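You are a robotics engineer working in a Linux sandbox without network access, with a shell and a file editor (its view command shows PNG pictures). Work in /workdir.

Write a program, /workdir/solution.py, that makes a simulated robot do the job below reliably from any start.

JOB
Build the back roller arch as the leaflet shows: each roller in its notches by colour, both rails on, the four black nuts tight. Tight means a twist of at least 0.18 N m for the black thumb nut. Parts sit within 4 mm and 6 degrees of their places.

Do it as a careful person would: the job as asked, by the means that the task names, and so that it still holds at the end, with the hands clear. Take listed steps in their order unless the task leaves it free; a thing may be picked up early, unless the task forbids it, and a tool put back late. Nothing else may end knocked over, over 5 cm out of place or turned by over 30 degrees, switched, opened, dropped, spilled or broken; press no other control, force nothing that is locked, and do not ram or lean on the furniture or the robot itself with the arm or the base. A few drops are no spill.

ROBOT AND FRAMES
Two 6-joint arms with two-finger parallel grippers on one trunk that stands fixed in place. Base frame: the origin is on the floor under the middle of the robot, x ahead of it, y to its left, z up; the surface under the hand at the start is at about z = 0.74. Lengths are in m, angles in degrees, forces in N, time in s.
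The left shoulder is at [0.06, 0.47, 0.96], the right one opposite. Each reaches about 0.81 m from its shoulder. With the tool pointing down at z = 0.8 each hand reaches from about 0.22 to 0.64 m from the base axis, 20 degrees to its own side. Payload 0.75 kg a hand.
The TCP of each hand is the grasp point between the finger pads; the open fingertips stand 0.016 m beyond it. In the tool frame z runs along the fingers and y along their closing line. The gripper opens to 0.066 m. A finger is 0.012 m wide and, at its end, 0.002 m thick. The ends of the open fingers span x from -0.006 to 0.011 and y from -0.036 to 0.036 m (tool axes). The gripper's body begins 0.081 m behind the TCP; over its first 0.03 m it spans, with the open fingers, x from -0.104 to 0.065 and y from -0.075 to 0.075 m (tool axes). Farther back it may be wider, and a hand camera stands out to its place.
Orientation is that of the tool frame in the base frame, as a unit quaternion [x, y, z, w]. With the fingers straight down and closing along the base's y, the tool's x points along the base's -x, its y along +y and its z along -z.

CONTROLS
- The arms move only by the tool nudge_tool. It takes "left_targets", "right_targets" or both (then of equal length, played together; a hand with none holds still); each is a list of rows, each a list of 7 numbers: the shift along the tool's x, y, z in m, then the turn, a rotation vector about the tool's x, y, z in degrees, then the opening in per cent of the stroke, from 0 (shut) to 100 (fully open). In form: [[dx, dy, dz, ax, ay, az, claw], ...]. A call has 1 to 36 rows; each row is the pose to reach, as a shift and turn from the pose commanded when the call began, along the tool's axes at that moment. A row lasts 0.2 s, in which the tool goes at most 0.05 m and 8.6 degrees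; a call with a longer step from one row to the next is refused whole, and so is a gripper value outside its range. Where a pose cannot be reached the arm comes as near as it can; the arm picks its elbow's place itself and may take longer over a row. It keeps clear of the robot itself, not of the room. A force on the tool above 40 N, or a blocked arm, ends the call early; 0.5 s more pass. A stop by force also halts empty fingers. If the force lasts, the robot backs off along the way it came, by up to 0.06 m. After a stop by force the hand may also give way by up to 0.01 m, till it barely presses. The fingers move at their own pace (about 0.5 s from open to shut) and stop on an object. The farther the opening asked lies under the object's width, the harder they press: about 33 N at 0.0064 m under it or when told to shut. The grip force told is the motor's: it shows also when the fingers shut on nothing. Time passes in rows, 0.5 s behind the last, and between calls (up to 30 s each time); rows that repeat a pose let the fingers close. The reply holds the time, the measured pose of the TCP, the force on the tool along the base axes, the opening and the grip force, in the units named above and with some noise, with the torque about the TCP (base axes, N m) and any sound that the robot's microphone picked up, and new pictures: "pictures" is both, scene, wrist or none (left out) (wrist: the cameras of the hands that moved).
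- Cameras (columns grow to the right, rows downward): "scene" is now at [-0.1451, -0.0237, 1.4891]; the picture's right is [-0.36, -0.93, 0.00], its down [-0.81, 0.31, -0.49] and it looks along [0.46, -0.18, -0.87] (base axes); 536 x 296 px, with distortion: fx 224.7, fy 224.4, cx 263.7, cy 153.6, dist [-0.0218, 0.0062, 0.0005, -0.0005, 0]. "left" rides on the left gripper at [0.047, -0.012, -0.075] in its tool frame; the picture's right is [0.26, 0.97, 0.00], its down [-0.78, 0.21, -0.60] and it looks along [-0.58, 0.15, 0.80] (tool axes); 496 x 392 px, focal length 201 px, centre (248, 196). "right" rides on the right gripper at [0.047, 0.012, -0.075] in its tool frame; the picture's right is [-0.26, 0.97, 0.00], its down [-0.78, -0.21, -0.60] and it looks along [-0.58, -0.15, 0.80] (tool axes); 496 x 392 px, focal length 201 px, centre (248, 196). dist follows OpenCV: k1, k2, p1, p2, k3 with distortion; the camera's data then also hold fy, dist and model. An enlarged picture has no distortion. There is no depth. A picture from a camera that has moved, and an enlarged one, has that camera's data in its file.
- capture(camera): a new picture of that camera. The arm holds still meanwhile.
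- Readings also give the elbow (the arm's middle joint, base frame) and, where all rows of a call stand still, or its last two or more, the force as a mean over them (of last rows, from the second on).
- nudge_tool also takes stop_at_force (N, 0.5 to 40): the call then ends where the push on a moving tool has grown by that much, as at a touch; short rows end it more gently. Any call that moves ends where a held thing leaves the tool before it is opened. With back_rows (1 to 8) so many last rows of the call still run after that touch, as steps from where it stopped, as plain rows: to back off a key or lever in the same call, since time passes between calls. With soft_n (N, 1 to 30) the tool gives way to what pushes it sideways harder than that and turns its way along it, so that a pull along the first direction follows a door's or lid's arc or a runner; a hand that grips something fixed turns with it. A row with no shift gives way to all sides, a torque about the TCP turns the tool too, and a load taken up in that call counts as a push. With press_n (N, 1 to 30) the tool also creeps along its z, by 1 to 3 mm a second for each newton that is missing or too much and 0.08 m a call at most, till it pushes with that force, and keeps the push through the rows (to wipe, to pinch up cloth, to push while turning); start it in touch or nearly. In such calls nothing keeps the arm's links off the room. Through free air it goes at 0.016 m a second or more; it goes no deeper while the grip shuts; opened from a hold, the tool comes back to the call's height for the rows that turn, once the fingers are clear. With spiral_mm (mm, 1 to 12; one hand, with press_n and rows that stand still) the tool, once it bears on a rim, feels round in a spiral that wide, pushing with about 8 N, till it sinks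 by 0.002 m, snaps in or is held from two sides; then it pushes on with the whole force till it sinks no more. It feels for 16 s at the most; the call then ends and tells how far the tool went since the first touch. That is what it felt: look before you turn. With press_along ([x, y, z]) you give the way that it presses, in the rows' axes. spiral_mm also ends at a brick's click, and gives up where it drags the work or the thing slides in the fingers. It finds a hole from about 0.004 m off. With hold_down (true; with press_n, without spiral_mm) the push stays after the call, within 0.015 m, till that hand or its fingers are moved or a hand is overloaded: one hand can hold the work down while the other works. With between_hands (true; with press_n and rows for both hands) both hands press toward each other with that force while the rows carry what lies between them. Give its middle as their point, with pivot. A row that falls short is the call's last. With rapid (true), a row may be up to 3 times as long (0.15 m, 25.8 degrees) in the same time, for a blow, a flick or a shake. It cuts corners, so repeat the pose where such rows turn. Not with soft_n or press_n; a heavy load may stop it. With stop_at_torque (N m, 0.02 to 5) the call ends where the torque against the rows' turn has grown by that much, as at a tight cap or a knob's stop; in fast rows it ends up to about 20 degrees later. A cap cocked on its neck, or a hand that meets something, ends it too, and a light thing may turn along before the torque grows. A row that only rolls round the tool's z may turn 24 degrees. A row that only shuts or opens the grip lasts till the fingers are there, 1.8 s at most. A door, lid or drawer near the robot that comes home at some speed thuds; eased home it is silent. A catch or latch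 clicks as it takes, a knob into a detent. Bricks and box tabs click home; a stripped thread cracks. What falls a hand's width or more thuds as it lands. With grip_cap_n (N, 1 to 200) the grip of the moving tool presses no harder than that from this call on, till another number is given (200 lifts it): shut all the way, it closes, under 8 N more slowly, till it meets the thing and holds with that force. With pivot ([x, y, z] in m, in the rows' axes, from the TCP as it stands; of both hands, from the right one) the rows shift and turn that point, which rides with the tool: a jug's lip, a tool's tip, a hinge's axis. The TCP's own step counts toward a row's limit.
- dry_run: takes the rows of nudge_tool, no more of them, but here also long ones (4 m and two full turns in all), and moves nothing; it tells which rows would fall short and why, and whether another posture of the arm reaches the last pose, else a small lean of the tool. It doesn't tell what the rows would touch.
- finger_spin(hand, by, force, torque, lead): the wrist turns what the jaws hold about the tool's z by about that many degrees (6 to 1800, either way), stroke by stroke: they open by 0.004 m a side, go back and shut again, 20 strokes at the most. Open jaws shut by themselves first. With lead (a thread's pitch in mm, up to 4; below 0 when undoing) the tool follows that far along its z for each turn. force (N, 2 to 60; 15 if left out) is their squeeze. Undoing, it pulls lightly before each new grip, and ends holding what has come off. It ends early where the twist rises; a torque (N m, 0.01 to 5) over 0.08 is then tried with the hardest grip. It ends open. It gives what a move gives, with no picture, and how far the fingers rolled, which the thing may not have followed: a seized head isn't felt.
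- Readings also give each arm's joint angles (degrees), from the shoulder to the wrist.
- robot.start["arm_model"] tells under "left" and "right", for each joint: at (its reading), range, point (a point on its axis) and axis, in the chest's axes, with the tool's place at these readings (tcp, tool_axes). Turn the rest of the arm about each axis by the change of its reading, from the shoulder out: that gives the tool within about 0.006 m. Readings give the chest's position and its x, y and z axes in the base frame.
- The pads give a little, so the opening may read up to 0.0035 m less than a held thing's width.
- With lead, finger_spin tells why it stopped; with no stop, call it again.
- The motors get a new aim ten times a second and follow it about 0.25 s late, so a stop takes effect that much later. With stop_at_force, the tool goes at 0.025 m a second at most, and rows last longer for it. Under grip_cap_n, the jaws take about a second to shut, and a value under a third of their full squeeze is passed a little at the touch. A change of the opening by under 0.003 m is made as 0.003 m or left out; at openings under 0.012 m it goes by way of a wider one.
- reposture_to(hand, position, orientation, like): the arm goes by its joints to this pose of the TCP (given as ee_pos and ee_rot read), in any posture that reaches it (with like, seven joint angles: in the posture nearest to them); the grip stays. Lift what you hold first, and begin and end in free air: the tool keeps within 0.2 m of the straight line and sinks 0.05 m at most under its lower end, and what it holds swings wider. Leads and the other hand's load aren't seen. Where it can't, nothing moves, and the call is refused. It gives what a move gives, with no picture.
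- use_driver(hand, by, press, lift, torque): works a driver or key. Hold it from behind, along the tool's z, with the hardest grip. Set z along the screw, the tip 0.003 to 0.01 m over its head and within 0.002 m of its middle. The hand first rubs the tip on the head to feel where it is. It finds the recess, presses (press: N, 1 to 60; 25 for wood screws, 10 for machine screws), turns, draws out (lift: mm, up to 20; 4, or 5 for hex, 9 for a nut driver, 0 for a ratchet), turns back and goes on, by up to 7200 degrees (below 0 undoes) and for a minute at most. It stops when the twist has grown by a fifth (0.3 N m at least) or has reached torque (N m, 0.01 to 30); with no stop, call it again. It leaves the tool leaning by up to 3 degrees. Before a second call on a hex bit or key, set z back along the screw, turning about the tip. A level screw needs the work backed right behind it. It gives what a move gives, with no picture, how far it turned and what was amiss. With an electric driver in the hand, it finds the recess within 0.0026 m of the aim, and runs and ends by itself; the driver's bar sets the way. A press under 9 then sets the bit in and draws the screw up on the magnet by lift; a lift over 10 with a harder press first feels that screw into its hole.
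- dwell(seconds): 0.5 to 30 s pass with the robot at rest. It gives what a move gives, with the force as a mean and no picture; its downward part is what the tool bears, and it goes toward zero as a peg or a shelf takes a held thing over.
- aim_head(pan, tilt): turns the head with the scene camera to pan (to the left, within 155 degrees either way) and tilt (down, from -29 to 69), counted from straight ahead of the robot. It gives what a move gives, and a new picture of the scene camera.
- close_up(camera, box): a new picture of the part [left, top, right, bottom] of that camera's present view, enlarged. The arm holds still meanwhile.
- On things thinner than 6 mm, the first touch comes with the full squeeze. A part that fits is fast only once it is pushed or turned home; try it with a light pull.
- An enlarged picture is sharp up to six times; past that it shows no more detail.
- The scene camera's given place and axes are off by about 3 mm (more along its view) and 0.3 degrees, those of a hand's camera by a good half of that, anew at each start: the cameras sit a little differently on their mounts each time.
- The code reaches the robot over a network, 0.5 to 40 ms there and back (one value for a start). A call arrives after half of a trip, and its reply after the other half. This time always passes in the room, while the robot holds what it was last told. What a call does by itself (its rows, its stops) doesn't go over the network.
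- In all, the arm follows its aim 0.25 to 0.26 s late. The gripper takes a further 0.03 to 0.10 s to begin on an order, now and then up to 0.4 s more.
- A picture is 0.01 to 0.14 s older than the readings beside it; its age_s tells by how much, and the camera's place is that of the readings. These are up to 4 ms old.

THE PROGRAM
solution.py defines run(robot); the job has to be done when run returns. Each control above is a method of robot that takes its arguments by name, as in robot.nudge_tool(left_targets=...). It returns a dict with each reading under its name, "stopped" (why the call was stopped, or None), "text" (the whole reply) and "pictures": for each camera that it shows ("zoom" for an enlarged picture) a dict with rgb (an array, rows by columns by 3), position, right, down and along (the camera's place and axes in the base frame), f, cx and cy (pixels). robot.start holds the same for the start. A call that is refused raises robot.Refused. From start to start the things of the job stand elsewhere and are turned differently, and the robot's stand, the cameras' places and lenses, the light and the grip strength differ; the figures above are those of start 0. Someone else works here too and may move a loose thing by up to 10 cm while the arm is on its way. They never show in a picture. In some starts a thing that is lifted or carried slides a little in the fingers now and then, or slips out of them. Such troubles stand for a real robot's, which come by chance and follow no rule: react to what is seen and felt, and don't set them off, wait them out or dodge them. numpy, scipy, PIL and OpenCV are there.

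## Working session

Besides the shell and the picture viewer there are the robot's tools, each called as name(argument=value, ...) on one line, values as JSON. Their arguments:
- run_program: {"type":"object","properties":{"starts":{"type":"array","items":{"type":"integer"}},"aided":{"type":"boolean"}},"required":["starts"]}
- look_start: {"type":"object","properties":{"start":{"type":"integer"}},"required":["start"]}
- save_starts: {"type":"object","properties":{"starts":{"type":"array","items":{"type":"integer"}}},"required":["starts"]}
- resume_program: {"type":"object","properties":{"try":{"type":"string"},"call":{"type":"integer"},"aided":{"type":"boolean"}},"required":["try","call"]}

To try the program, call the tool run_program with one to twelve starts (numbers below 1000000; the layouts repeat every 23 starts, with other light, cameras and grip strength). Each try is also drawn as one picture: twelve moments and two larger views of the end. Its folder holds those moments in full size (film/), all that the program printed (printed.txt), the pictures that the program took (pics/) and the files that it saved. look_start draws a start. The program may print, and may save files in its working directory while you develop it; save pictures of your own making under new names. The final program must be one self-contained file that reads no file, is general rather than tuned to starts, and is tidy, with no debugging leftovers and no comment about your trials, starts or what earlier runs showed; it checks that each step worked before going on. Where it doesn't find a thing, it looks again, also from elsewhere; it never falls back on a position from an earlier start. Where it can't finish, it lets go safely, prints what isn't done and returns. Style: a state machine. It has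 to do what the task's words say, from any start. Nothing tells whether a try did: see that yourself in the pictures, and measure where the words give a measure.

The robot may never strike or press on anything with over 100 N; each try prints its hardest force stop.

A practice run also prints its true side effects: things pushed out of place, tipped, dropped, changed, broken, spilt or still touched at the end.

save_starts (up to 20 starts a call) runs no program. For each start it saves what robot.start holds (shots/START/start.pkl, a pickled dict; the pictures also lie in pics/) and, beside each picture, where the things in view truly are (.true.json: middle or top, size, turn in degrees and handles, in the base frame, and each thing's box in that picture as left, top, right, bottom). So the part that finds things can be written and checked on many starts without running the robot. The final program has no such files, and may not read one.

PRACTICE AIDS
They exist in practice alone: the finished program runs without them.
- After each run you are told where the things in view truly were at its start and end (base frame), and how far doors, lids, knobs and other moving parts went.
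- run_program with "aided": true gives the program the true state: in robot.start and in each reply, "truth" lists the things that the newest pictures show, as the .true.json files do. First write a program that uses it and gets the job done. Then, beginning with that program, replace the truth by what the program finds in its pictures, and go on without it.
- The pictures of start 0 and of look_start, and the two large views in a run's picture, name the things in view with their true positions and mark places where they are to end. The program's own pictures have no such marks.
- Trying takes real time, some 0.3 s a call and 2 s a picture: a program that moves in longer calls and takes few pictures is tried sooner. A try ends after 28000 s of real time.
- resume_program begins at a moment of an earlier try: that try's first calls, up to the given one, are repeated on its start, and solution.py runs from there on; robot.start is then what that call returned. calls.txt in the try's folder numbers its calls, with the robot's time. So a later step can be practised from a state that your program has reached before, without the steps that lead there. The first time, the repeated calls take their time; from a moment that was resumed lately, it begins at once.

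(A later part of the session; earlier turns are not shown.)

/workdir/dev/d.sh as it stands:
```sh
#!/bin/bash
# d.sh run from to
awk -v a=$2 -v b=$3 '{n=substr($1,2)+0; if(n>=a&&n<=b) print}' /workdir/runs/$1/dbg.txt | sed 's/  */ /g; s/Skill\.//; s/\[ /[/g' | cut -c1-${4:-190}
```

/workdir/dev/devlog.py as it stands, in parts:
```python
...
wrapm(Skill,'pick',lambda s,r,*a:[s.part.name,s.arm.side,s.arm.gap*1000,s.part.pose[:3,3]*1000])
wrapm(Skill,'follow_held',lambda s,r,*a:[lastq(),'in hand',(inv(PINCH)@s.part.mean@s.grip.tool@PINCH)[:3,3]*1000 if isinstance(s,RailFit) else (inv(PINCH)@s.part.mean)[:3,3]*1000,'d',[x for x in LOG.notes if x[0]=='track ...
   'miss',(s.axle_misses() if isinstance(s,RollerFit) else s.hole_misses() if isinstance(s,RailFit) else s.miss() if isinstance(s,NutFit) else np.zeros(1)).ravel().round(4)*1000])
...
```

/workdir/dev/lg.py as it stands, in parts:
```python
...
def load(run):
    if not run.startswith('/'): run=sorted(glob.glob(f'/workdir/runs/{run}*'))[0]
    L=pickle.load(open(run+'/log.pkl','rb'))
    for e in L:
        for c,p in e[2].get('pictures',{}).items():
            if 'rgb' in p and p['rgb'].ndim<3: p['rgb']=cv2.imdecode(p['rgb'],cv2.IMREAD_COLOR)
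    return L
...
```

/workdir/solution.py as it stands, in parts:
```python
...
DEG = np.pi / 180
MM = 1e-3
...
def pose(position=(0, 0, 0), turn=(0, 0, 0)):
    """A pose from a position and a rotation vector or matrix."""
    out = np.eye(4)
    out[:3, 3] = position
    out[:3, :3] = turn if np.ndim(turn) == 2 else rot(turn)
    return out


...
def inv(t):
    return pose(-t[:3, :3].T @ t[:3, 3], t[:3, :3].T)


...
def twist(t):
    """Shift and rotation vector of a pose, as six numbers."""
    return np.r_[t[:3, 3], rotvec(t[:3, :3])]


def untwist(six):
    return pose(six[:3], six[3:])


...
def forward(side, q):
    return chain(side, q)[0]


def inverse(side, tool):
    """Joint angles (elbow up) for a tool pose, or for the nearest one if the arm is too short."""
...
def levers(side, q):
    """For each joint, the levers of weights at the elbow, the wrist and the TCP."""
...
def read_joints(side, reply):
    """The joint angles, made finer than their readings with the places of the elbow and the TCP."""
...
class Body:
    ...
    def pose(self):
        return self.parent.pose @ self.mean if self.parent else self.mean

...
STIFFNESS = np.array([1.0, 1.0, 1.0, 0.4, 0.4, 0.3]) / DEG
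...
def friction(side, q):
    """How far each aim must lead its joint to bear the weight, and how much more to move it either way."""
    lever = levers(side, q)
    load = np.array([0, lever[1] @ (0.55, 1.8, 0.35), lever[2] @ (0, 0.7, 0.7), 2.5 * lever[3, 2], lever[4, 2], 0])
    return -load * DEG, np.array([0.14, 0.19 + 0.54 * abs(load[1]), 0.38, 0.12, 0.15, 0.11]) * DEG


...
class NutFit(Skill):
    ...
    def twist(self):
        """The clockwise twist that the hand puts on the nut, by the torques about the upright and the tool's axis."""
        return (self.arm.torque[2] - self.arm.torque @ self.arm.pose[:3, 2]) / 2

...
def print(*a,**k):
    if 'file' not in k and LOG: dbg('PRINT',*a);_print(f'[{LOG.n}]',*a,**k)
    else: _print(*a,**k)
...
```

View /workdir/v/a.png

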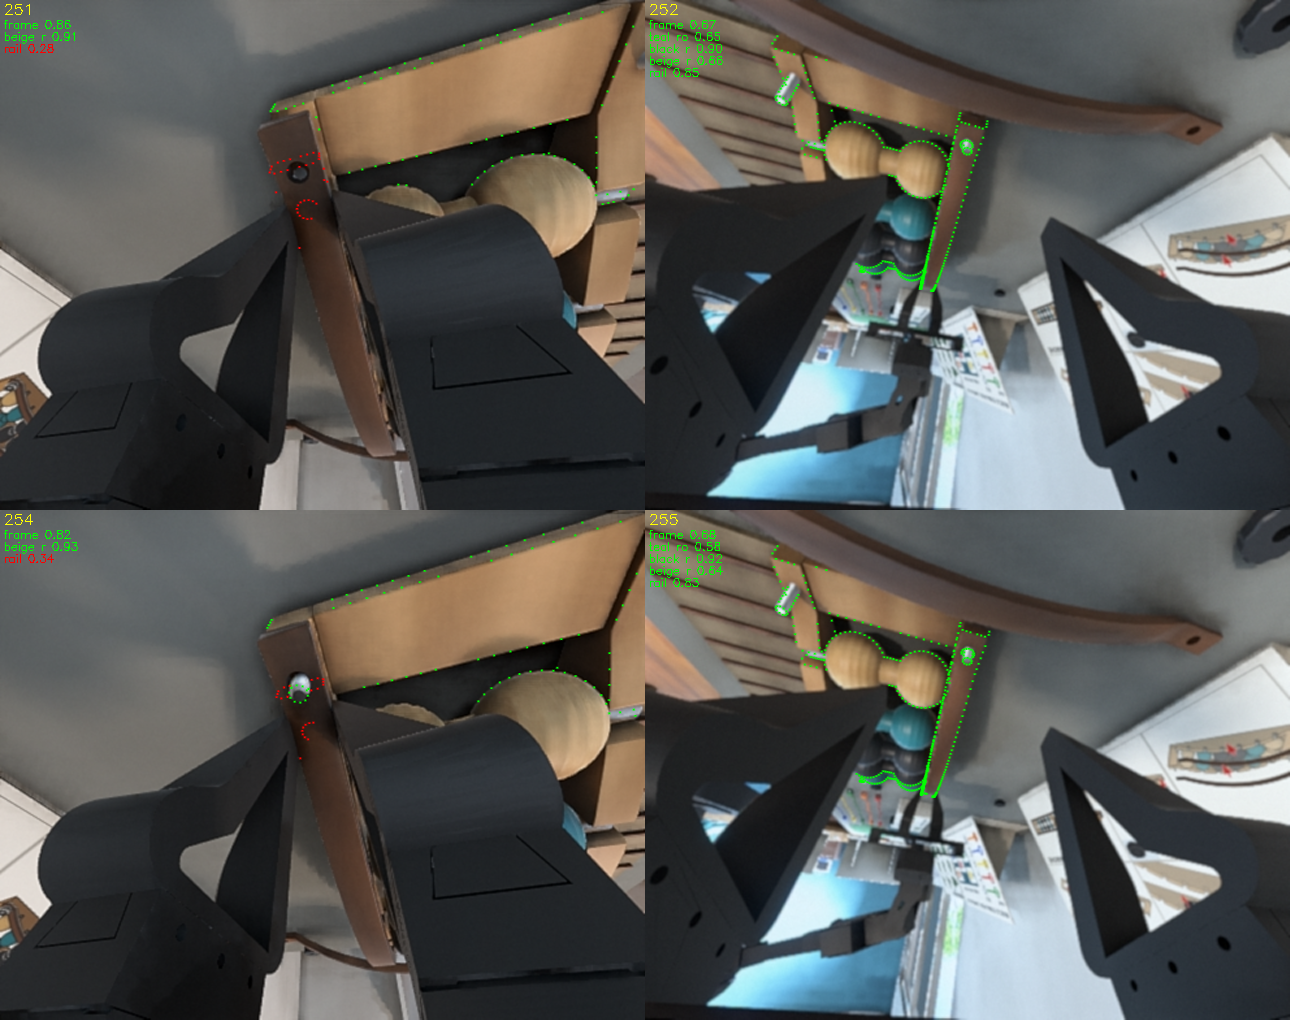

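```bash
cd /workdir/dev; ./d.sh 043_start304382 225 412 170 | grep -v "finds" | sed 's/follow_held/fh/' | head -64
```

```text
[227 t421] Bench.look_from_head missing []
[229 t430] sight frame [0.75 0.77]
[231 t432] sight frame [0.77 0.8 ]
[243 t454] sight frame [0.78 0.79]
[243 t454] EndDraw.work left [484.72 -105.66 740.57 -0.06 0.05 95.21] [5, -70]
[243 t454] plan far rail right cost 2.92 grip 0 lean 6 6 
[246 t465] sight rail [nan 0.94]
[248 t468] sight rail [nan 0.92]
[251 t472] pick rail right 15.10 [522.34 -374.94 739.79]
[253 t475] fh [nan 0.93] in hand [0.58 0.01 0.26] d [-0.2 1.3 1.5 1.4 0.4 -0.4] miss [457.4 121.5 13.2 90.7 -206.7 10. ]
[256 t486] fh [0.87 0.91] in hand [0.54 -0.03 0.25] d [-0. -0.2 -0.1 -0.3 -0.1 0.1] miss [2.8 4.5 50.7 2.7 1.6 56.7]
[260 t494] fh [0.76 0.8 ] in hand [0.63 0.02 0.18] d [0.1 -0.7 -0.2 -0.7 -0.1 0.2] miss [2.2 3.3 51.7 2.1 1.6 57.8]
[263 t497] fh [0.78 0.78] in hand [0.65 0.02 0.13] d [0.1 0.5 0.4 0.1 0. -0.1] miss [2.2 3.6 29.3 2.1 2. 34.4]
[267 t499] fh [0.77 0.77] in hand [0.69 0.02 0.03] d [0.1 -0. 0.1 0. 0. 0. ] miss [1.9 0.4 26.5 1.8 1. 32.3]
[271 t501] fh [0.79 0.82] in hand [0.75 0.03 -0.05] d [0.1 0.2 0.1 -0. -0. -0. ] miss [1.3 1.6 26.1 1.2 1.2 32.1]
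[275 t503] fh [0.77 0.79] in hand [0.7 0.03 -0.18] d [-0. -0.3 -0.3 -0.1 -0.1 0.1] miss [1. 2.6 26. 1. 2.3 31.9]
[279 t505] fh [0.77 0.82] in hand [0.71 0.03 -0.23] d [0.1 0.1 0.1 0. 0. -0. ] miss [1.4 2.2 25.6 1.3 1.4 31.9]
[283 t507] fh [0.77 0.83] in hand [0.72 0.03 -0.25] d [0. -0. -0. 0. -0. 0.] miss [0.9 2.8 27.3 0.9 2.4 32.7]
[286 t509] fh [0.77 0.78] in hand [0.68 0.03 -0.41] d [-0.1 -0.1 2.2 -0. 0.8 0. ] miss [2.9 4.3 21.4 2.8 3.5 30.9]
[289 t512] fh [0.78 0.79] in hand [0.93 0.11 -1.05] d [0.2 0.1 4. -0.2 1.2 0. ] miss [-0.4 3.8 21.6 -0.5 0.8 27.8]
[292 t514] fh [0.79 0.78] in hand [0.89 0.08 -0.97] d [-0.1 0.3 1.7 0. 0.6 -0.1] miss [0.4 3.5 21.3 0.3 1. 29. ]
[295 t516] fh [0.78 0.8 ] in hand [0.89 0.07 -0.74] d [-0. 0.1 0.2 0. 0.1 0. ] miss [1.1 2. 31.3 1.1 2. 35.5]
[299 t518] fh [0.78 0.81] in hand [0.86 0.05 -0.51] d [0. 0.2 0.3 0.1 0.1 -0. ] miss [3. 2.5 24.8 2.9 1.2 30.7]
[303 t520] fh [0.79 0.79] in hand [0.84 0.04 -0.47] d [0. 0.2 -0.1 0.1 -0. -0. ] miss [1.6 4.3 26.6 1.5 2.7 33.3]
[307 t522] fh [0.78 0.81] in hand [0.86 0.03 -0.38] d [0. 0.1 -0.1 0. -0. -0. ] miss [1.4 3. 26.2 1.3 2.4 32.6]
[311 t524] fh [0.79 0.77] in hand [0.81 0.04 -0.46] d [-0. -0.2 0.1 -0.1 -0. 0.1] miss [1.9 -0.6 22.3 1.9 -0.8 29.2]
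[315 t526] fh [0.78 0.82] in hand [0.84 0.04 -0.47] d [0.1 -0. -0.1 -0.1 -0. 0. ] miss [1.1 3.4 26.6 1. 3.5 33.2]
[318 t529] fh [0.77 0.79] in hand [0.91 0.06 -0.92] d [0. 0.2 4.1 -0. 1.3 -0. ] miss [2.7 4.6 22.1 2.7 2.1 28.9]
[321 t531] fh [0.74 0.79] in hand [0.88 0.1 -0.92] d [-0.1 -0.1 3.6 -0.2 1.3 0. ] miss [-0.4 2.2 22.7 -0.5 0. 28.7]
[324 t533] fh [0.75 0.76] in hand [1.11 0.14 -1.52] d [0.1 0.2 3.7 0.1 1.2 -0. ] miss [0.9 3.2 21.5 0.9 0.6 27.6]
[327 t535] fh [0.76 0.73] in hand [0.95 0.12 -1.14] d [-0.1 0.1 0. -0.1 0.1 0. ] miss [-0.5 2.9 30.6 -0.5 2.8 35.1]
[331 t538] fh [0.75 0.8 ] in hand [0.89 0.11 -1.05] d [0. 0. -0.1 -0. 0. 0. ] miss [-0. 2.3 26.7 -0.1 1.9 32.5]
[335 t539] fh [0.76 0.77] in hand [0.87 0.1 -0.9 ] d [0. 0.3 0.1 0.1 0. -0.1] miss [0.4 -0.6 24.2 0.3 0.1 30.3]
[338 t542] fh [0.73 0.74] in hand [0.89 0.09 -1. ] d [0. -0. 2.1 0. 0.7 0.1] miss [1.5 3.3 20.8 1.4 2.4 30. ]
[341 t544] fh [0.72 0.8 ] in hand [0.91 0.12 -1.13] d [-0.1 -0.1 3.4 0.1 1.2 0.1] miss [1.3 2.9 21.9 1.2 0.5 28.2]
[344 t546] fh [0.74 0.75] in hand [0.94 0.09 -1.08] d [0. 0.3 2.4 0.1 0.9 -0. ] miss [0.9 3.5 20.6 0.8 1.4 28.8]
[347 t548] fh [0.72 0.78] in hand [0.96 0.08 -1.05] d [-0. -0.1 0.5 0. 0.2 0.1] miss [3.4 1.7 26.7 3.3 0.8 31.9]
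[351 t550] fh [0.73 0.78] in hand [1. 0.08 -1.07] d [0.2 0.5 0.6 0.1 0.1 -0.1] miss [2.9 4.3 25.7 2.8 2.2 32. ]
[355 t552] fh [0.73 0.8 ] in hand [0.99 0.08 -1.05] d [0. -0.1 -0.2 -0. -0.1 0. ] miss [2.8 3. 25.4 2.8 1.8 31.6]
[359 t554] fh [0.74 0.79] in hand [1.03 0.08 -1.11] d [0.1 -0.1 -0.2 -0. -0.1 0. ] miss [1.7 3.6 25.9 1.7 2.3 32.5]
[363 t556] fh [0.73 0.79] in hand [1.06 0.08 -1.16] d [0. 0. 0. 0. -0. -0.] miss [1.7 3.6 25.9 1.6 2.3 32.6]
[367 t558] fh [0.74 0.78] in hand [1.05 0.08 -1.18] d [0. 0.2 0.1 0. 0. -0.1] miss [1.6 3.8 26.3 1.5 2.3 32.7]
[370 t560] fh [0.74 0.77] in hand [1.06 0.13 -1.55] d [-0.1 0.4 3.1 -0.1 1. -0.1] miss [2.4 6.5 24.6 2.3 3.2 33.2]
[373 t563] fh [0.71 0.77] in hand [1.01 0.13 -1.68] d [-0.2 0.5 3.8 -0.1 1.4 -0.1] miss [1.1 3.8 22.1 1. 0.8 28.5]
[376 t565] fh [0.73 0.77] in hand [1.19 0.06 -1.41] d [0.1 0.4 4. 0.1 1.6 -0.1] miss [1.9 4.1 21.9 1.8 0.5 26.7]
[379 t567] fh [0.69 0.79] in hand [1.19 0.05 -1.14] d [0. -0.1 -0.2 -0.1 0. 0.1] miss [2.1 3. 29.4 2. 2.6 34.7]
[383 t569] fh [0.71 0.82] in hand [1.19 0.02 -1.04] d [0. 0. -0. 0. 0. 0.] miss [2. 2.5 24.1 1.9 1. 30.9]
[387 t571] fh [0.7 0.81] in hand [1.18 0.02 -1. ] d [0. 0.1 0.1 0. 0. -0. ] miss [1. 3.6 26.3 1. 2.1 32.5]
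[391 t573] fh [0.7 0.81] in hand [1.19 0.01 -0.96] d [0. -0.1 -0.1 -0. -0. 0.1] miss [0.7 4.2 27. 0.6 2.9 32.8]
[395 t575] fh [0.7 0.81] in hand [1.17 0.01 -0.9 ] d [0. 0.2 0.2 0. 0.1 -0. ] miss [1. 2.8 26.7 0.9 2.3 32.5]
[399 t578] fh [0.69 0.8 ] in hand [1.18 0.01 -0.83] d [0.1 0.2 -0.2 0.1 -0.1 -0. ] miss [1.7 3.5 26.8 1.6 2.9 33.6]
[402 t580] fh [0.72 0.79] in hand [1.53 0.07 -1.74] d [0.1 -0.5 3.7 -0.1 1. 0.2] miss [2.8 3.9 22.3 2.7 2.7 30.3]
[405 t583] fh [0.72 0.79] in hand [1.21 0.1 -1.8 ] d [-0.5 -0.1 4.4 0.1 1.6 0.1] miss [0.9 3.8 21.6 0.8 -0.3 26.3]
[408 t585] fh [0.73 0.74] in hand [1.27 0.07 -1.57] d [0.1 0.3 2.1 0.1 0.8 -0.1] miss [1.2 5.5 20.7 1.1 1.8 28.5]
[408 t585] PRINT Trouble: the rail does not go over the studs
```

```bash
cd /workdir/dev; cat p5_arm.py; cat p3_belief.py
```

```text
# ---------------------------------------------------------------- arms

OPEN = 0.066
PINCH = pose((0.003, 0, 0.011), (0, 0.8 * DEG, 0))  # amid the pads near their tips, in line with the wrist
CLEAR_Z = TABLE_Z + 0.135
PLAY = 0.05
STIFFNESS = np.array([1.0, 1.0, 1.0, 0.4, 0.4, 0.3]) / DEG
IN_PLANE = np.array([False, True, True, False, True, False])  # the joints that move the tool in the arm's own plane


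def friction(side, q):
    """How far each aim must lead its joint to bear the weight, and how much more to move it either way."""
    lever = levers(side, q)
    load = np.array([0, lever[1] @ (0.55, 1.8, 0.35), lever[2] @ (0, 0.7, 0.7), 2.5 * lever[3, 2], lever[4, 2], 0])
    return -load * DEG, np.array([0.14, 0.19 + 0.54 * abs(load[1]), 0.38, 0.12, 0.15, 0.11]) * DEG


def eased(steps):
    """Shares of a way, with shorter steps at both ends."""
    count = int(np.ceil(steps)) + (2 if steps > 2 else 0) or 1
    sizes = np.minimum(np.minimum(np.arange(1, count + 1), np.arange(count, 0, -1)), 3)
    return np.cumsum(sizes) / sizes.sum()


def tool_pose(position, heading, pitch=0.0, roll=0.0):
    """Pinches a point from above with the camera toward the heading; pitch and roll swing the tips ahead and left."""
    return pose(position, rot((0, 0, heading)) @ rot((roll, 0, 0)) @ rot((0, -pitch, 0)) @ DOWN) @ inv(PINCH)


class Arm:
    """One arm. Its pose is the true one, as far as the cameras have shown how it differs from the readings."""

    def __init__(self, bench, side):
        self.bench, self.belief, self.side = bench, bench.belief, side
        start, belief = bench.robot.start, bench.belief
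        self.base = Body(belief, spread(1.5, 0.1), pose(shoulder(side)))
        self.mean = np.zeros(15)  # six joint offsets, six shares of play, three flexes under weight
        self.slot = belief.add(self, np.diag(np.r_[0.8, 0.8, 1, 3, 2, 3, [PLAY] * 6, [0.7] * 3] * DEG) ** 2)
        self.q = read_joints(side, start)
        self.read(start)
        mount = inv(forward(side, self.q)) @ camera_pose(start["pictures"][side])
        self.camera = Body(belief, spread(2, 0.25), mount, self)
        self.aim, self.aim_known = forward(side, self.q), False
        self.claw = OPEN
        self.drag = np.zeros(6)  # by how much the joints have been falling short in small moves

    # where it is

    def read(self, reply):
        q = read_joints(self.side, reply)
        kept = np.exp(-np.abs(q - self.q).sum() / (25 * DEG))
        self.mean[6:12] *= kept
        play = slice(self.slot.start + 6, self.slot.start + 12)
        self.belief.fade(play, kept, np.eye(6) * (PLAY * DEG) ** 2 * (1 - kept ** 2))
        self.q, self.gap, self.torque = q, reply[self.side + "_finger_gap"], np.array(reply[self.side + "_torque"])

    def error_slopes(self, q):
        return np.hstack([np.eye(6), np.eye(6), np.diag(levers(self.side, q)[:, 2])[:, [1, 2, 4]]])

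    def misplacement(self):
        return self.base.pose @ pose(-shoulder(self.side))

    def pose_at(self, q):
        return self.misplacement() @ forward(self.side, q + self.error_slopes(q) @ self.mean)

    @property
    def pose(self):
        return self.pose_at(self.q)

    def state(self):
        by_error = self.error_slopes(self.q)
        _, axes, places = chain(self.side, self.q + by_error @ self.mean)
        slopes = self.base.state()[1]
        slopes[:, self.slot] = np.vstack([np.cross(places, axes).T, axes.T]) @ by_error
        return self.pose, slopes

    def correct(self, step):
        self.mean += step

    def joints_for(self, tool):
        """The readings at which the tool truly has this pose."""
        true = inverse(self.side, inv(self.misplacement()) @ tool)
        q = true - self.error_slopes(true) @ self.mean
        return true - self.error_slopes(q) @ self.mean

    def strain(self, *tools):
        """How near the worst of these poses is to the end of the arm's reach: 0 if well within, inf if beyond."""
        joints = np.array([self.joints_for(tool) for tool in tools])
        room = np.minimum(joints - JOINT_LOW, JOINT_HIGH - joints).min(0) / DEG
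        return np.square(np.maximum(0, 1 - room / (5, 5, 24, 12, 12, 12))).sum() if room.min() > 0 else np.inf

    def bearing(self, point):
        """The heading from the shoulder to a point."""
        x, y, _ = point - shoulder(self.side)
        return np.arctan2(y, x)

    def heading(self, tool):
        """Where the hand's camera points round the upright, counted so that the wrist's limits are not passed."""
        bearing = self.bearing(tool[:3, 3])
        return bearing + wrap(yaw_of(tool @ pose(turn=DOWN)) - bearing)

    def reach(self, tool):
        q = np.clip(self.joints_for(tool), JOINT_LOW - JOINT_SLACK, JOINT_HIGH + JOINT_SLACK)
        if apart(self.pose_at(q), tool) > 0.02:
            raise Trouble("a pose is out of reach")
        return q

    # how it is driven

    def aim_for(self, q, way=0, press=0.0):
        """The aim that brings the joints to q, moving them the given ways, and presses down with the given force."""
        sag, band = friction(self.side, q)
        load = sum(part.shape.WEIGHT for part in self.bench.parts if part.parent is self)
        lead = levers(self.side, q)[:, 2] * (press - load) / STIFFNESS
        return forward(self.side, q + sag + band * way + lead)

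    def fix_aim(self):
        """Commands the present pose outright, since rows count from a command that isn't told."""
        aim = self.aim_for(self.q)
        try:
            self.bench.call("reposture_to", hand=self.side, position=aim[:3, 3].tolist(),
                            orientation=Rotation.from_matrix(aim[:3, :3]).as_quat().tolist(),
                            like=np.insert(self.q / DEG, 2, 0).tolist())
            self.aim, self.aim_known = aim, True
        except self.bench.robot.Refused:
            pass  # the reckoned command serves till the next attempt

    def send(self, aims, **options):
        """Plays these aims, putting in more rows where a step is too long."""
        if not self.aim_known:
            self.fix_aim()
        filled = [self.aim]
        for aim in aims:
            last = filled[-1]
            step = twist(inv(last) @ aim)
            count = int(max(np.linalg.norm(step[:3]) / 0.045, np.linalg.norm(step[3:]) / (8.3 * DEG))) + 1
            filled += [blend(last, aim, (k + 1) / count) for k in range(count)]
        for first in range(1, len(filled), 36):
            back, self.aim = inv(self.aim), filled[first:first + 36][-1]
            rows = [[*np.round(twist(back @ aim) / [1, 1, 1, DEG, DEG, DEG], 7).tolist(), 100 * self.claw / OPEN]
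                    for aim in filled[first:first + 36]]
            reply = self.bench.call("nudge_tool", pictures="none", **{self.side + "_targets": rows}, **options)
            if reply["stopped"] or "out of reach" in reply["text"]:
                self.aim, self.aim_known = forward(self.side, self.q), False
                raise Stopped(reply["stopped"] or "a pose is out of reach")

    def follow(self, path, press=0.0, **options):
        """Takes the joints along a path, lets them come to rest and eases off."""
        ways = np.clip(np.diff([self.q] + list(path), axis=0) * len(path) / (0.04 * DEG), -1, 1)
        aims = [self.aim_for(q, way) for q, way in zip(path, ways)]
        self.send(aims + [self.aim_for(path[-1], way, press) for way in (ways[-1], ways[-1], 0)], **options)

    def straight(self, start, end, step):
        """Joint readings along a straight way of the tool."""
        way = twist(inv(start) @ end)
        length = max(np.linalg.norm(way[:3]), 0.25 * np.linalg.norm(way[3:]))
        return [self.reach(blend(start, end, share)) for share in eased(length / step)]

    def swing(self, start, end, step=0.035):
        """A straight way in the joints, in which the tool goes about one step a row."""
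        turn = np.abs(end - start)
        length = max(apart(forward(self.side, end), forward(self.side, start)), 0.55 * turn[:3].max(), 0.2 * turn.sum())
        return [start + (end - start) * share for share in eased(length / step)]

    def go(self, target, step=0.01, **how):
        self.follow(self.straight(self.pose, target, step), **how)

    def go_by(self, stops, step):
        legs = [leg for leg in zip([self.pose] + stops, stops) if np.abs(leg[0] - leg[1]).max() > 0.002]
        self.follow([q for leg in legs for q in self.straight(*leg, step)] or [self.q])

    def above(self, tool, z=CLEAR_Z):
        """The pose over this one at that height or more, drawn in if the arm is too short."""
        high = raised(tool, max(0, z - tool[2, 3]))
        inward = unit((shoulder(self.side) - high[:3, 3]) * (1, 1, 0))
        for drawn_in in np.arange(0, 0.08, 0.005):
            if self.strain(shifted(high, drawn_in * inward)) < 0.6:
                return shifted(high, drawn_in * inward)
        return high

    def travel(self, target, step=0.035):
        """Goes up, across and down to the target."""
        out, over = self.above(self.pose), self.above(target)
        path = self.straight(self.pose, out, 0.02) if apart(self.pose, out) > 0.002 else [self.q]
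        path += self.swing(path[-1], self.reach(over), step)
        self.follow(path + (self.straight(over, target, 0.02) if apart(over, target) > 0.002 else []))

    def settle(self, target, within, tries=4):
        """Corrects till the tool is within so many m of the target sideways (three times that in height)."""
        goal = self.reach(target)
        tool, axes, places = chain(self.side, goal)
        slopes = np.cross(axes, (tool @ PINCH)[:3, 3] - places) * (1, 1, 0.33)
        for _ in range(tries):
            miss = goal - self.q
            if np.linalg.norm(miss @ slopes) < within:
                break
            off = [np.linalg.norm(miss * group @ slopes) > 0.5 * within for group in (IN_PLANE, ~IN_PLANE)]
            ways = np.sign(miss) * np.where(IN_PLANE, *off)
            ends = np.where(ways, goal, self.q)
            self.send([self.aim_for(ends + max(k, 0) * ways * self.drag, k * ways) for k in (-1, -1, 1, 1, 1, 0)])
            self.drag = np.clip(self.drag + 0.3 * ways * (goal - self.q), -0.05 * DEG, 0.25 * DEG)
        else:
            self.aim_known = np.linalg.norm((goal - self.q) @ slopes) < 3 * MM

    def set_claw(self, opening, rows=2):
        self.claw = float(np.clip(opening, 0, OPEN))
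        if not self.aim_known:
            self.fix_aim()
        self.send([self.aim] * rows)

    def back_off(self):
        """Opens the fingers if they are shut, and draws them back."""
        if self.claw == 0:
            self.set_claw(self.gap + 0.012)
        self.go(backed(self.pose, 0.02))


# ---------------------------------------------------------------- what is known of the poses

def spread(shift, turn, about=np.eye(4)):
    """The covariance of a pose, from deviations in mm and degrees (one value or three) in the axes of about."""
    root = adjoint(about) * np.r_[np.broadcast_to(shift, 3) * MM, np.broadcast_to(turn, 3) * DEG]
    return root @ root.T


class Belief:
    """One Kalman filter over the errors of the arms and cameras and the poses of the parts."""

    def __init__(self):
        self.cov = np.zeros((0, 0))
        self.members = []

    def add(self, member, doubt):
        first = len(self.cov)
        self.cov = np.pad(self.cov, (0, len(doubt)))
        self.cov[first:, first:] = doubt
        self.members.append(member)
        return slice(first, len(self.cov))

    def snapshot(self):
        return self.cov.copy(), [member.mean.copy() for member in self.members]

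    def restore(self, snapshot):
        self.cov = snapshot[0].copy()
        for member, mean in zip(self.members, snapshot[1]):
            member.mean = mean.copy()

    def fade(self, slot, kept, doubt):
        """Keeps a share of what is known of a slot and adds fresh doubt."""
        self.cov[slot] *= kept
        self.cov[:, slot] *= kept
        self.cov[slot, slot] += doubt

    def relative(self, a, b):
        """The pose of b as seen from a, and how it hangs on the state."""
        (pose_a, slopes_a), (pose_b, slopes_b) = a.state(), b.state()
        return inv(pose_a) @ pose_b, adjoint(inv(pose_b)) @ (slopes_b - slopes_a)

    def expect(self, a, b):
        mean, slopes = self.relative(a, b)
        return mean, slopes @ self.cov @ slopes.T

    def learn(self, a, b, mean, cov):
        """Takes in a better estimate of the pose of b as seen from a."""
        _, slopes = self.relative(a, b)
        before = slopes @ self.cov @ slopes.T
        gain = np.linalg.solve(before, slopes @ self.cov).T
        self.cov -= gain @ (before - cov) @ gain.T
        self.cov = (self.cov + self.cov.T) / 2
        for _ in range(3):
            step = gain @ twist(inv(self.relative(a, b)[0]) @ mean)
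            for member in self.members:
                member.correct(step[member.slot])


class Body:
    """A pose in doubt that rides on a parent (None for the room)."""

    def __init__(self, belief, doubt, mean=np.eye(4), parent=None):
        self.belief, self.mean, self.parent = belief, mean, parent
        self.slot = belief.add(self, doubt)

    @property
    def pose(self):
        return self.parent.pose @ self.mean if self.parent else self.mean

    def state(self):
        base, slopes = self.parent.state() if self.parent else (np.eye(4), np.zeros((6, len(self.belief.cov))))
        slopes[:, self.slot] = adjoint(base @ self.mean)
        return base @ self.mean, slopes

    def correct(self, step):
        self.mean = self.mean @ untwist(step)

    def put(self, place, doubt, parent=None):
        """Forgets what was known and takes this pose in the base frame instead."""
        self.parent, self.mean = parent, inv(parent.pose) @ place if parent else place
        self.belief.fade(self.slot, 0, doubt)

    def loosen(self, doubt):
        self.belief.fade(self.slot, 1, doubt)


def camera_pose(picture):
    axes = Rotation.from_matrix(np.c_[picture["right"], picture["down"], picture["along"]])
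    return pose(picture["position"], axes.as_matrix())
```

```bash
cd /workdir/dev; cat > q28.py <<'EOF'
import sys;sys.path.insert(0,'/workdir')
from lg import *
import solution as S
from solution import *
P=sys.stdout.write
run,a,b,side=sys.argv[1],int(sys.argv[2]),int(sys.argv[3]),sys.argv[4]
L=load(run);aim=None
for i,(name,kw,r) in enumerate(L[:b]):
    if name=='reposture_to' and kw['hand']==side: aim=pose(kw['position'],Rotation.from_quat(kw['orientation']).as_matrix());fix=i
    if name=='nudge_tool' and side+'_targets' in kw and aim is not None:
        rows=kw[side+'_targets'];aims=[aim@untwist(np.array(x[:6])*[1,1,1,DEG,DEG,DEG]) for x in rows];aim=aims[-1]
        if i>=a:
            q=read_joints(side,r);qa=inverse(side,aim);sag,band=friction(side,q);lead=levers(side,q)[:,2]*(-0.3)/STIFFNESS
            way=(inverse(side,aims[-2])-qa)/band
            P(f"{i} rows {len(rows)} q-goal {((q+sag+lead-qa)/DEG).round(2)} way {way.round(1)} dxyz {((forward(side,q)-forward(side,qa-sag-lead))[:3,3]*1000).round(1)}\n")
P(f'fixed at {fix} q {(q/DEG).round()} band {(band/DEG).round(2)} sag {(sag/DEG).round(2)}\n')
EOF
python3 q28.py 043_start304382 254 345 right; python3 q28.py 043_start320313 215 262 right;  ./d.sh 043_start320313 205 262 170 | grep -v "finds" | sed 's/follow_held/fh/' 
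```

```text
254 rows 36 q-goal [-0.28 -0.82 -0.06 -0.11  0.34 -0.1 ] way [ -5.7  -4.   11.9   0.8 -10.9  -8.8] dxyz [ 1.5 -1.8  5.9]
255 rows 14 q-goal [-0.3   0.13 -0.61 -0.05  0.56  0.22] way [-1.  1.  1.  1. -1. -1.] dxyz [ 2.  -2.4  1.8]
261 rows 10 q-goal [-0.22  0.22 -0.47 -0.11  0.16 -0.07] way [ 1.   1.   1.   0.3 -1.  -1. ] dxyz [ 2.2 -1.7  0.2]
264 rows 5 q-goal [-0.2  -0.2  -0.09 -0.02  0.15 -0.27] way [ 1.  1.  1. -1. -1.  1.] dxyz [ 1.3 -1.6  2.4]
268 rows 4 q-goal [-0.16 -0.03 -0.36  0.02  0.39 -0.09] way [ 1.   1.   0.5  0.1 -1.   1. ] dxyz [ 1.2 -1.   2. ]
272 rows 4 q-goal [-0.22 -0.02 -0.35  0.05  0.07 -0.08] way [ 1.  -0.8  1.  -0.2 -1.   1. ] dxyz [ 2.3 -1.   1.9]
276 rows 4 q-goal [-0.15  0.03 -0.46 -0.11  0.42  0.02] way [ 1. -1.  1.  1. -1.  1.] dxyz [ 1.5 -1.2  2. ]
280 rows 4 q-goal [-0.17  0.02 -0.62  0.05  0.33 -0.09] way [ 1.  -1.   1.   1.  -1.  -0.4] dxyz [ 2.5 -0.4  2.8]
284 rows 5 q-goal [-0.38 -0.24 -0.57 -0.14  0.37 -0.13] way [ 1.  1. -1. -1. -1.  1.] dxyz [ 3.9 -2.7  5. ]
287 rows 8 q-goal [-0.26  0.17 -0.64  0.06  0.26  0.26] way [ 1.  1.  1. -1. -1.  1.] dxyz [ 2.8 -1.2  1.5]
290 rows 5 q-goal [-0.25 -0.04 -0.65  0.32  0.2  -0.02] way [ 1. -1.  1. -1. -1.  1.] dxyz [3.2 0.1 3.5]
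293 rows 5 q-goal [-0.15  0.11 -0.59 -0.04  0.36 -0.12] way [-1. -1. -1.  1.  1. -1.] dxyz [ 2.1 -0.8  1.8]
296 rows 5 q-goal [-0.29  0.07 -0.32 -0.12  0.29 -0.06] way [ 1.  1.  1. -1. -1.  1.] dxyz [ 1.8 -2.6  0.9]
300 rows 4 q-goal [-0.18 -0.01 -0.64 -0.17  0.4   0.13] way [ 1.   1.  -0.3  0.5  0.3  1. ] dxyz [ 2.8 -1.2  3.2]
304 rows 5 q-goal [-0.15 -0.01 -0.54 -0.14  0.29 -0.02] way [ 1.   0.5  1.   1.  -1.  -1. ] dxyz [ 2.5 -0.9  2.8]
308 rows 4 q-goal [-0.16 -0.03  0.27 -0.06  0.   -0.  ] way [ 1.   1.   1.   1.  -1.  -0.2] dxyz [-0.5 -2.1 -1. ]
312 rows 4 q-goal [-0.14 -0.   -0.67 -0.26  0.21 -0.07] way [ 1. -1. -1.  1. -1.  1.] dxyz [ 3.5 -0.8  3.3]
316 rows 8 q-goal [-0.3  -0.11 -0.38 -0.16  0.3   0.13] way [ 1.   1.   1.  -1.  -0.7  1. ] dxyz [ 2.6 -2.5  2.9]
319 rows 5 q-goal [-0.28 -0.01 -0.65  0.05  0.59  0.15] way [ 1.  1.  1. -1.  1.  1.] dxyz [ 2.3 -1.7  3.2]
322 rows 5 q-goal [-0.17  0.08 -0.48  0.14  0.09  0.17] way [ 1.  1.  1. -1. -1.  1.] dxyz [ 2.2 -0.2  1.5]
325 rows 5 q-goal [-0.03  0.28 -0.84 -0.13  0.32  0.07] way [ 0.3 -1.  -1.   1.   1.  -1. ] dxyz [2.6 0.4 1.5]
328 rows 5 q-goal [-0.02 -0.07 -0.42 -0.09  0.16  0.08] way [ 1.   0.6  1.  -1.  -1.   1. ] dxyz [1.9 0.3 2.8]
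332 rows 4 q-goal [-0.02 -0.03 -0.02 -0.06  0.1  -0.14] way [ 0.8  0.5  1.   1.  -1.  -0.9] dxyz [ 0.  -0.4  0.4]
336 rows 5 q-goal [-0.26 -0.22 -0.47  0.03  0.39 -0.07] way [ 1.  1. -1. -1.  1.  1.] dxyz [ 2.5 -1.5  4.3]
339 rows 5 q-goal [-0.34 -0.1  -0.35 -0.01  0.14  0.12] way [ 1.  1.  1. -1. -1.  1.] dxyz [ 2.8 -2.2  2.6]
342 rows 5 q-goal [-0.33  0.02 -0.7   0.01  0.29 -0.01] way [ 1.  1. -1. -1.  1.  1.] dxyz [ 3.6 -1.7  3.2]
fixed at 39 q [ 28.  52.  58.  -9.  74. -62.] band [0.14 0.91 0.38 0.12 0.15 0.11] sag [-0.   -1.34 -0.39 -0.07  0.01 -0.  ]
215 rows 14 q-goal [ 0.02 -0.18 -0.06 -0.06 -0.04 -0.  ] way [ 0.1 -1.  -1.   0.2  1.  -0.2] dxyz [0.7 0.5 1.8]
217 rows 25 q-goal [ 0.15 -0.21  0.11  0.05 -0.12 -0.09] way [-1. -1.  1.  1.  1. -1.] dxyz [-0.4  0.6  0.1]
230 rows 36 q-goal [-0.07 -0.39  0.13  0.1  -0.18 -0.02] way [-1.  1.  1.  1. -1. -1.] dxyz [ 1.  -0.3  3.2]
fixed at 3 q [ 15.  43.  66.  33.  67. -87.] band [0.14 0.89 0.38 0.12 0.15 0.11] sag [-0.   -1.29 -0.41  0.24 -0.   -0.  ]
[205 t402] sight frame [0.77 0.79]
[207 t404] sight frame [0.8 0.81]
[216 t420] sight frame [0.78 0.79]
[216 t420] EndDraw.work right [502.07 -18.37 740.56 0.01 0.02 93.45] [-8, -7]
[216 t420] plan far rail left cost 2.52 grip 1 lean 11 11 
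[219 t432] sight rail [nan 0.79]
[221 t435] sight rail [nan 0.8]
[224 t439] pick rail left 15.20 [516.77 199.09 740.46]
[226 t442] fh [nan 0.89] in hand [-0.69 0.13 0.65] d [-0.8 0.1 3.2 -0.5 1.1 -0.1] miss [374.4 -137.9 16.4 57.6 192. 8.7]
[229 t452] fh [0.77 0.67] in hand [-1.31 0.15 0.84] d [-0.1 -0.3 0.3 -0.3 0.1 0.1] miss [0.6 2. 50.5 0.6 3.6 56.1]
[233 t460] fh [0.79 0.72] in hand [-1.14 0.23 1.12] d [0.4 -0.9 -2.4 0.9 -0.9 0.3] miss [0.6 -1. 47.6 0.4 2.5 57.9]
[236 t464] fh [0.8 0.76] in hand [-1.08 0.21 1.04] d [0. 0.2 0.1 0.1 -0. -0. ] miss [-0.7 1.5 30.4 -0.7 0.1 35.7]
[240 t466] fh [0.77 0.74] in hand [-1.08 0.2 0.91] d [0.1 -0.2 -0.1 0. -0.1 0.1] miss [-0.7 -1.5 28.3 -0.8 -0.7 33.5]
[244 t468] fh [0.8 0.82] in hand [-1.06 0.2 0.83] d [0.1 -0.2 0.2 0. 0. 0.1] miss [0.8 1.9 22.3 0.7 1. 29.3]
[248 t470] fh [0.78 0.76] in hand [-1.06 0.2 0.81] d [0. 0. -0.1 0. -0.1 -0. ] miss [0.1 0.2 24.9 0. 0. 31.3]
[251 t472] fh [0.77 0.72] in hand [-0.96 0.11 0.34] d [0.1 0.2 2.4 0.1 0.7 -0.1] miss [-0.4 -2.5 21.7 -0.5 -2.2 29.9]
[254 t474] fh [0.81 0.73] in hand [-0.86 0.08 0.02] d [-0. -0.3 3.8 0. 1.3 0.1] miss [0.2 0.5 22.1 0.2 1.4 28.4]
[257 t476] fh [0.78 0.71] in hand [-0.88 0.1 0.16] d [-0.1 0. 1.5 0.1 0.6 -0. ] miss [-0.2 -4.9 22.8 -0.3 -3.7 32. ]
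[260 t478] fh [0.77 0.69] in hand [-0.85 0.09 0.09] d [0. -0.2 0.7 0. 0.2 0.1] miss [0.4 -0.7 32.2 0.4 -0.5 36.2]
```

```bash
cd /workdir/dev; cat > q29.py <<'EOF'
import sys;sys.path.insert(0,'/workdir')
from lg import *
import solution as S
from solution import *
P=sys.stdout.write
def res(run,side):
    L=pickle.load(open(glob.glob(f'/workdir/runs/{run}*')[0]+'/log.pkl','rb'));aim=None;out=[];segs=[]
    for i,(name,kw,r) in enumerate(L):
        if name=='reposture_to' and kw['hand']==side:
            aim=pose(kw['position'],Rotation.from_quat(kw['orientation']).as_matrix());segs.append((i,[],r.get('text','')[:200]))
        if name=='nudge_tool' and side+'_targets' in kw and aim is not None:
            rows=kw[side+'_targets'];aims=[aim@untwist(np.array(x[:6])*[1,1,1,DEG,DEG,DEG]) for x in rows];aim=aims[-1]
            if r['stopped']: aim=forward(side,read_joints(side,r));continue
            q=read_joints(side,r);qa=inverse(side,aim);sag,band=friction(side,q)
            if len(rows)>3: segs[-1][1].append((i,twist(inv(forward(side,qa-sag))@forward(side,q))/[MM,MM,MM,DEG,DEG,DEG],(q+sag-qa)/DEG))
    return segs
if __name__=='__main__':
  for side in sys.argv[2:]:
    for i,s,t in res(sys.argv[1],side):
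        if len(s)<3: P(f'{side} fix {i} short\n');continue
        for k in range(0,len(s),25):
            c=s[k:k+25]
            P(f"{side} fix {i} calls {c[0][0]}-{c[-1][0]} tool {np.median([x[1] for x in c],0).round(1)} joints {np.median([x[2] for x in c],0).round(2)}\n")
EOF
python3 q29.py 043_start304382 right | head -30; python3 q29.py 043_start320313 right left | head -24; python3 - <<'EOF'
import pickle
L=pickle.load(open('/workdir/runs/043_start304382/log.pkl','rb'))
for i in (38,39,40): print(i,L[i][0],str(L[i][1])[:300],L[i][2]['text'][:700])
EOF
```

```text
right fix 3 calls 4-37 tool [ 1.   0.1 -0.2  0.   0.1  0.1] joints [-0.01 -0.07 -0.04 -0.05  0.06  0.02]
right fix 39 calls 41-87 tool [ 0.4 -0.2  0.6  0.1  0.1 -0. ] joints [ 0.   -0.01  0.11 -0.01  0.01  0.04]
right fix 39 calls 88-178 tool [ 0.4 -0.7  0.9  0.2  0.2 -0. ] joints [-0.01  0.18 -0.06 -0.02  0.13 -0.  ]
right fix 39 calls 179-272 tool [ 0.2 -0.8 -0.1  0.   0.1  0.1] joints [-0.15 -0.01 -0.08  0.04  0.21 -0.08]
right fix 39 calls 276-360 tool [ 1.8 -1.6 -0.3 -0.   0.1  0.2] joints [-0.21  0.15 -0.43 -0.08  0.28 -0.  ]
right fix 39 calls 364-434 tool [ 0.9 -0.8 -0.4 -0.   0.1  0.2] joints [-0.16  0.22 -0.44 -0.02  0.29 -0.04]
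right fix 39 calls 435-519 tool [ 1.8 -1.4  0.8 -0.1  0.1  0.2] joints [-0.19  0.3  -0.46 -0.07  0.28  0.06]
right fix 39 calls 523-607 tool [ 1.9 -1.7  0.7 -0.   0.1  0.2] joints [-0.25  0.24 -0.38 -0.01  0.26 -0.1 ]
right fix 39 calls 608-718 tool [ 0.1 -1.1  0.2 -0.1  0.   0. ] joints [-0.23  0.18 -0.24  0.07  0.08 -0.15]
right fix 39 calls 722-806 tool [ 1.3 -0.9  0.4 -0.2  0.1  0.2] joints [-0.22  0.15 -0.29  0.06  0.27 -0.03]
right fix 39 calls 810-874 tool [-0.  -0.6 -0.2 -0.   0.1  0. ] joints [-0.15  0.08 -0.27  0.1   0.32 -0.11]
right fix 39 calls 877-1067 tool [ 0.3 -1.3  0.3 -0.   0.1  0.1] joints [-0.16  0.26 -0.24 -0.05  0.3   0.06]
right fix 39 calls 1068-1091 tool [ 1.5 -1.7  0.9 -0.1  0.2  0.3] joints [-0.19  0.4  -0.47 -0.12  0.29  0.07]
right fix 1093 calls 1094-1126 tool [-0.2 -0.1 -1.   0.   0.  -0.1] joints [ 0.   -0.14 -0.08 -0.06  0.08 -0.01]
right fix 1093 calls 1128-1168 tool [ 0.1  0.1 -0.4 -0.1  0.  -0. ] joints [ 0.   -0.16  0.15  0.    0.02 -0.03]
right fix 1093 calls 1169-1207 tool [-0.  -0.1 -0.1 -0.1 -0.   0.1] joints [-0.   -0.01  0.02 -0.01  0.04  0.03]
right fix 1211 calls 1212-1247 tool [ 0.1 -0.1  0.   0.   0.1 -0. ] joints [ 0.    0.03 -0.06 -0.03  0.04  0.02]
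right fix 1211 calls 1249-1273 tool [ 0.   0.3 -0.  -0.1  0.   0. ] joints [ 0.01 -0.09 -0.01 -0.02 -0.01  0.03]
right fix 1274 calls 1275-1316 tool [ 0.1  0.2 -0.  -0.2  0.  -0.1] joints [ 0.02  0.    0.    0.   -0.   -0.03]
right fix 1274 calls 1318-1335 tool [ 0.3  0.1 -0.   0.   0.  -0. ] joints [ 0.02 -0.   -0.03 -0.06  0.06 -0.  ]
right fix 1338 calls 1339-1351 tool [-0.1  0.  -1.2  0.1  0.  -0.2] joints [ 0.07 -0.14 -0.09 -0.03  0.22 -0.09]
right fix 3 calls 4-48 tool [ 0.4  0.  -0.4  0.   0.1  0.1] joints [-0.01 -0.09  0.12 -0.05 -0.02  0.1 ]
right fix 3 calls 49-113 tool [ 0.5 -0.7  0.5  0.1  0.1 -0. ] joints [-0.02  0.01  0.15 -0.03 -0.05 -0.02]
right fix 3 calls 115-317 tool [ 0.1 -0.   0.2  0.  -0.  -0. ] joints [-0.01 -0.02  0.08 -0.01 -0.06 -0.09]
right fix 3 calls 320-691 tool [ 0.2  0.1  0.6 -0.   0.1 -0. ] joints [-0.05  0.1  -0.    0.01  0.   -0.11]
right fix 3 calls 693-724 tool [ 0.4 -0.3  1.2 -0.1  0.   0.1] joints [-0.11  0.18 -0.1   0.08  0.09 -0.07]
right fix 3 calls 725-761 tool [ 0.2  0.1  0.8 -0.  -0.   0. ] joints [-0.03  0.14 -0.1   0.11  0.   -0.09]
right fix 3 calls 763-800 tool [ 0.7  0.1 -0.  -0.2  0.   0.1] joints [-0.05  0.02 -0.06  0.12  0.03 -0.04]
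right fix 3 calls 801-838 tool [ 0.  -0.1 -0.  -0.1  0.   0. ] joints [-0.05  0.11 -0.21  0.12  0.05 -0.12]
right fix 841 calls 842-873 tool [-0.1  0.  -1.2  0.2 -0.  -0.3] joints [ 0.08 -0.08 -0.07 -0.05  0.03 -0.16]
right fix 874 calls 875-890 tool [-0.   0.3  0.7 -0.   0.1  0. ] joints [-0.01  0.11 -0.06  0.01  0.16 -0.01]
right fix 893 calls 894-932 tool [ 0.1 -0.  -0.1 -0.   0.1 -0. ] joints [ 0.   -0.01  0.02 -0.    0.02 -0.  ]
right fix 893 calls 934-972 tool [-0.  -0.1  0.  -0.1  0.  -0. ] joints [ 0.    0.   -0.05 -0.02  0.07 -0.06]
right fix 893 calls 974-994 tool [ 0.  -0.1 -0.1 -0.   0.1 -0. ] joints [ 0.    0.01 -0.01 -0.11  0.09 -0.05]
right fix 998 calls 999-1020 tool [-2.5 -1.7 -6.8  0.4 -0.6 -1.2] joints [-0.   -0.46 -0.14 -0.07  0.06 -1.14]
left fix 1 calls 2-136 tool [ 0.5  0.8  0.9 -0.1  0.2 -0. ] joints [-0.01  0.1   0.03  0.03  0.07 -0.08]
left fix 1 calls 138-203 tool [ 0.6  0.2  0.1 -0.1  0.1  0. ] joints [-0.01  0.07  0.    0.    0.14 -0.  ]
left fix 1 calls 218-293 tool [ 0.6 -0.1 -0.1  0.   0.1 -0.1] joints [-0.02  0.08  0.02 -0.01  0.12  0.06]
left fix 1 calls 296-405 tool [ 0.4  0.2  0.  -0.   0.1  0.1] joints [-0.02  0.08 -0.06 -0.01  0.16 -0.09]
left fix 1 calls 406-447 tool [-0.1  0.2 -0.3 -0.1  0.   0. ] joints [ 0.   -0.04 -0.04  0.01  0.08 -0.02]
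left fix 1 calls 449-486 tool [-0.1 -0.  -0.1 -0.1  0.   0.1] joints [ 0.    0.02 -0.26  0.02  0.12 -0.05]
left fix 1 calls 488-510 tool [-0.1 -0.1 -0.1 -0.1 -0.   0. ] joints [ 0.04  0.07 -0.25  0.    0.15 -0.01]
left fix 514 calls 515-550 tool [-0.8 -0.1 -0.8  0.   0.  -0.1] joints [-0.   -0.01 -0.25  0.03  0.06  0.07]
left fix 514 calls 551-589 tool [-0.1 -0.  -0.6  0.  -0.   0. ] joints [ 0.01 -0.01 -0.02 -0.02  0.05 -0.01]
left fix 514 calls 591-633 tool [-0.4 -0.  -0.4  0.   0.   0.1] joints [ 0.   -0.   -0.1   0.04  0.1  -0.04]
38 nudge_tool {'pictures': 'none', 'right_targets': [[-0.0031391, 0.0034991, -0.0109471, -0.558555, -0.7164649, 0.1552429, 0.0], [-0.0031473, 0.0032275, -0.0165762, -0.5174087, -0.7630364, 0.1570194, 0.0], [-0.0031352, 0.0028332, -0.0250176, -0.4780626, -0.8096603, 0.1627547, 0.0], [-0.0031906, 0.0023541, -0.0334 t: 78.7
left_ee_pos: [0.2418, 0.4389, 1.0618]
left_ee_rot: [0.097, 0.995, 0.0, 0.006]
left_contact_force: [0.4, 0.1, 0.5]
left_torque: [-0.02, 0.01, -0.01]
left_finger_gap: 0.0659
left_finger_force: 0.0
left_joint angles: [9.8, -33.8, 0.0, 120.2, -0.1, 92.9, -1.4]
left_elbow: [-0.0559, 0.49, 1.2421]
right_ee_pos: [0.3706, -0.213, 0.8244]
right_ee_rot: [0.028, 0.999, -0.024, -0.001]
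right_contact_force: [0.5, 0.2, -1.3]
right_torque: [-0.01, 0.06, -0.02]
right_finger_gap: 0.0
right_finger_force: 25.7
right_joint angles: [40.6, 23.7, 0.0, 104.8, -2.4, 53.5, 45.2]
right_elbow: [0.193, -0.356, 1.2112]
right joints allow a turn about the tool's z of: [130.0, -220.0]
chest position: [-0.0001, -0.0
39 reposture_to {'hand': 'right', 'position': [0.3738963689492045, -0.21016270796651612, 0.832710090262879], 'orientation': [0.02782056338830957, 0.9994516142987706, -0.016462597398675866, 0.007174246666218978], 'like': [40.57336300219837, 23.685391329271926, 0.0, 104.81098184612317, -2.4135234835040666, 53.4776228 t: 79.4
left_ee_pos: [0.2418, 0.4389, 1.0618]
left_ee_rot: [0.097, 0.995, 0.0, 0.006]
left_contact_force: [0.1, -0.5, -0.1]
left_torque: [-0.02, 0.01, 0.02]
left_finger_gap: 0.0659
left_finger_force: 0.1
left_joint angles: [9.8, -33.8, 0.0, 120.2, -0.1, 92.9, -1.4]
left_elbow: [-0.0559, 0.49, 1.2421]
right_ee_pos: [0.3711, -0.2134, 0.8245]
right_ee_rot: [0.027, 0.999, -0.025, 0.0]
right_contact_force: [1.3, 1.0, -0.7]
right_torque: [-0.09, 0.02, 0.0]
right_finger_gap: 0.0
right_finger_force: 25.5
right_joint angles: [40.6, 23.7, 0.0, 104.8, -2.6, 53.4, 45.3]
right_elbow: [0.193, -0.356, 1.2112]
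chest position: [-0.0001, -0.0001, 0.9602]
chest axes: [[1.0, 0.0, 0.0], [0.0, 1.0, 0.0], [0.0, 0.
40 nudge_tool {'pictures': 'none', 'right_targets': [[0.0, 0.0, 0.0, 0.0, 0.0, 0.0, 18.18181818181818], [0.0, 0.0, 0.0, 0.0, 0.0, 0.0, 18.18181818181818]]} t: 80.5
left_ee_pos: [0.2418, 0.4389, 1.0618]
left_ee_rot: [0.097, 0.995, 0.0, 0.006]
left_contact_force: [0.3, -0.5, -0.2]
left_mean force: [-0.14, 0.03, -0.19]
left_torque: [-0.03, 0.01, 0.0]
left_finger_gap: 0.0659
left_finger_force: 0.2
left_joint angles: [9.8, -33.8, 0.0, 120.2, -0.1, 92.9, -1.4]
left_elbow: [-0.0559, 0.49, 1.2421]
right_ee_pos: [0.3712, -0.2131, 0.8246]
right_ee_rot: [0.027, 0.999, -0.025, 0.001]
right_contact_force: [2.2, 2.4, -0.1]
right_mean force: [1.95, 1.67, -0.28]
right_torque: [-0.06, 0.07, 0.01]
right_finger_gap: 0.0119
right_finger_force: 0.0
right_joint angles: [40.6, 23.7, 0.0, 104.8, -2.6, 53.4, 45.3]
right_elbow: [0.193, -0.356, 1.2112]
right joints allow
```

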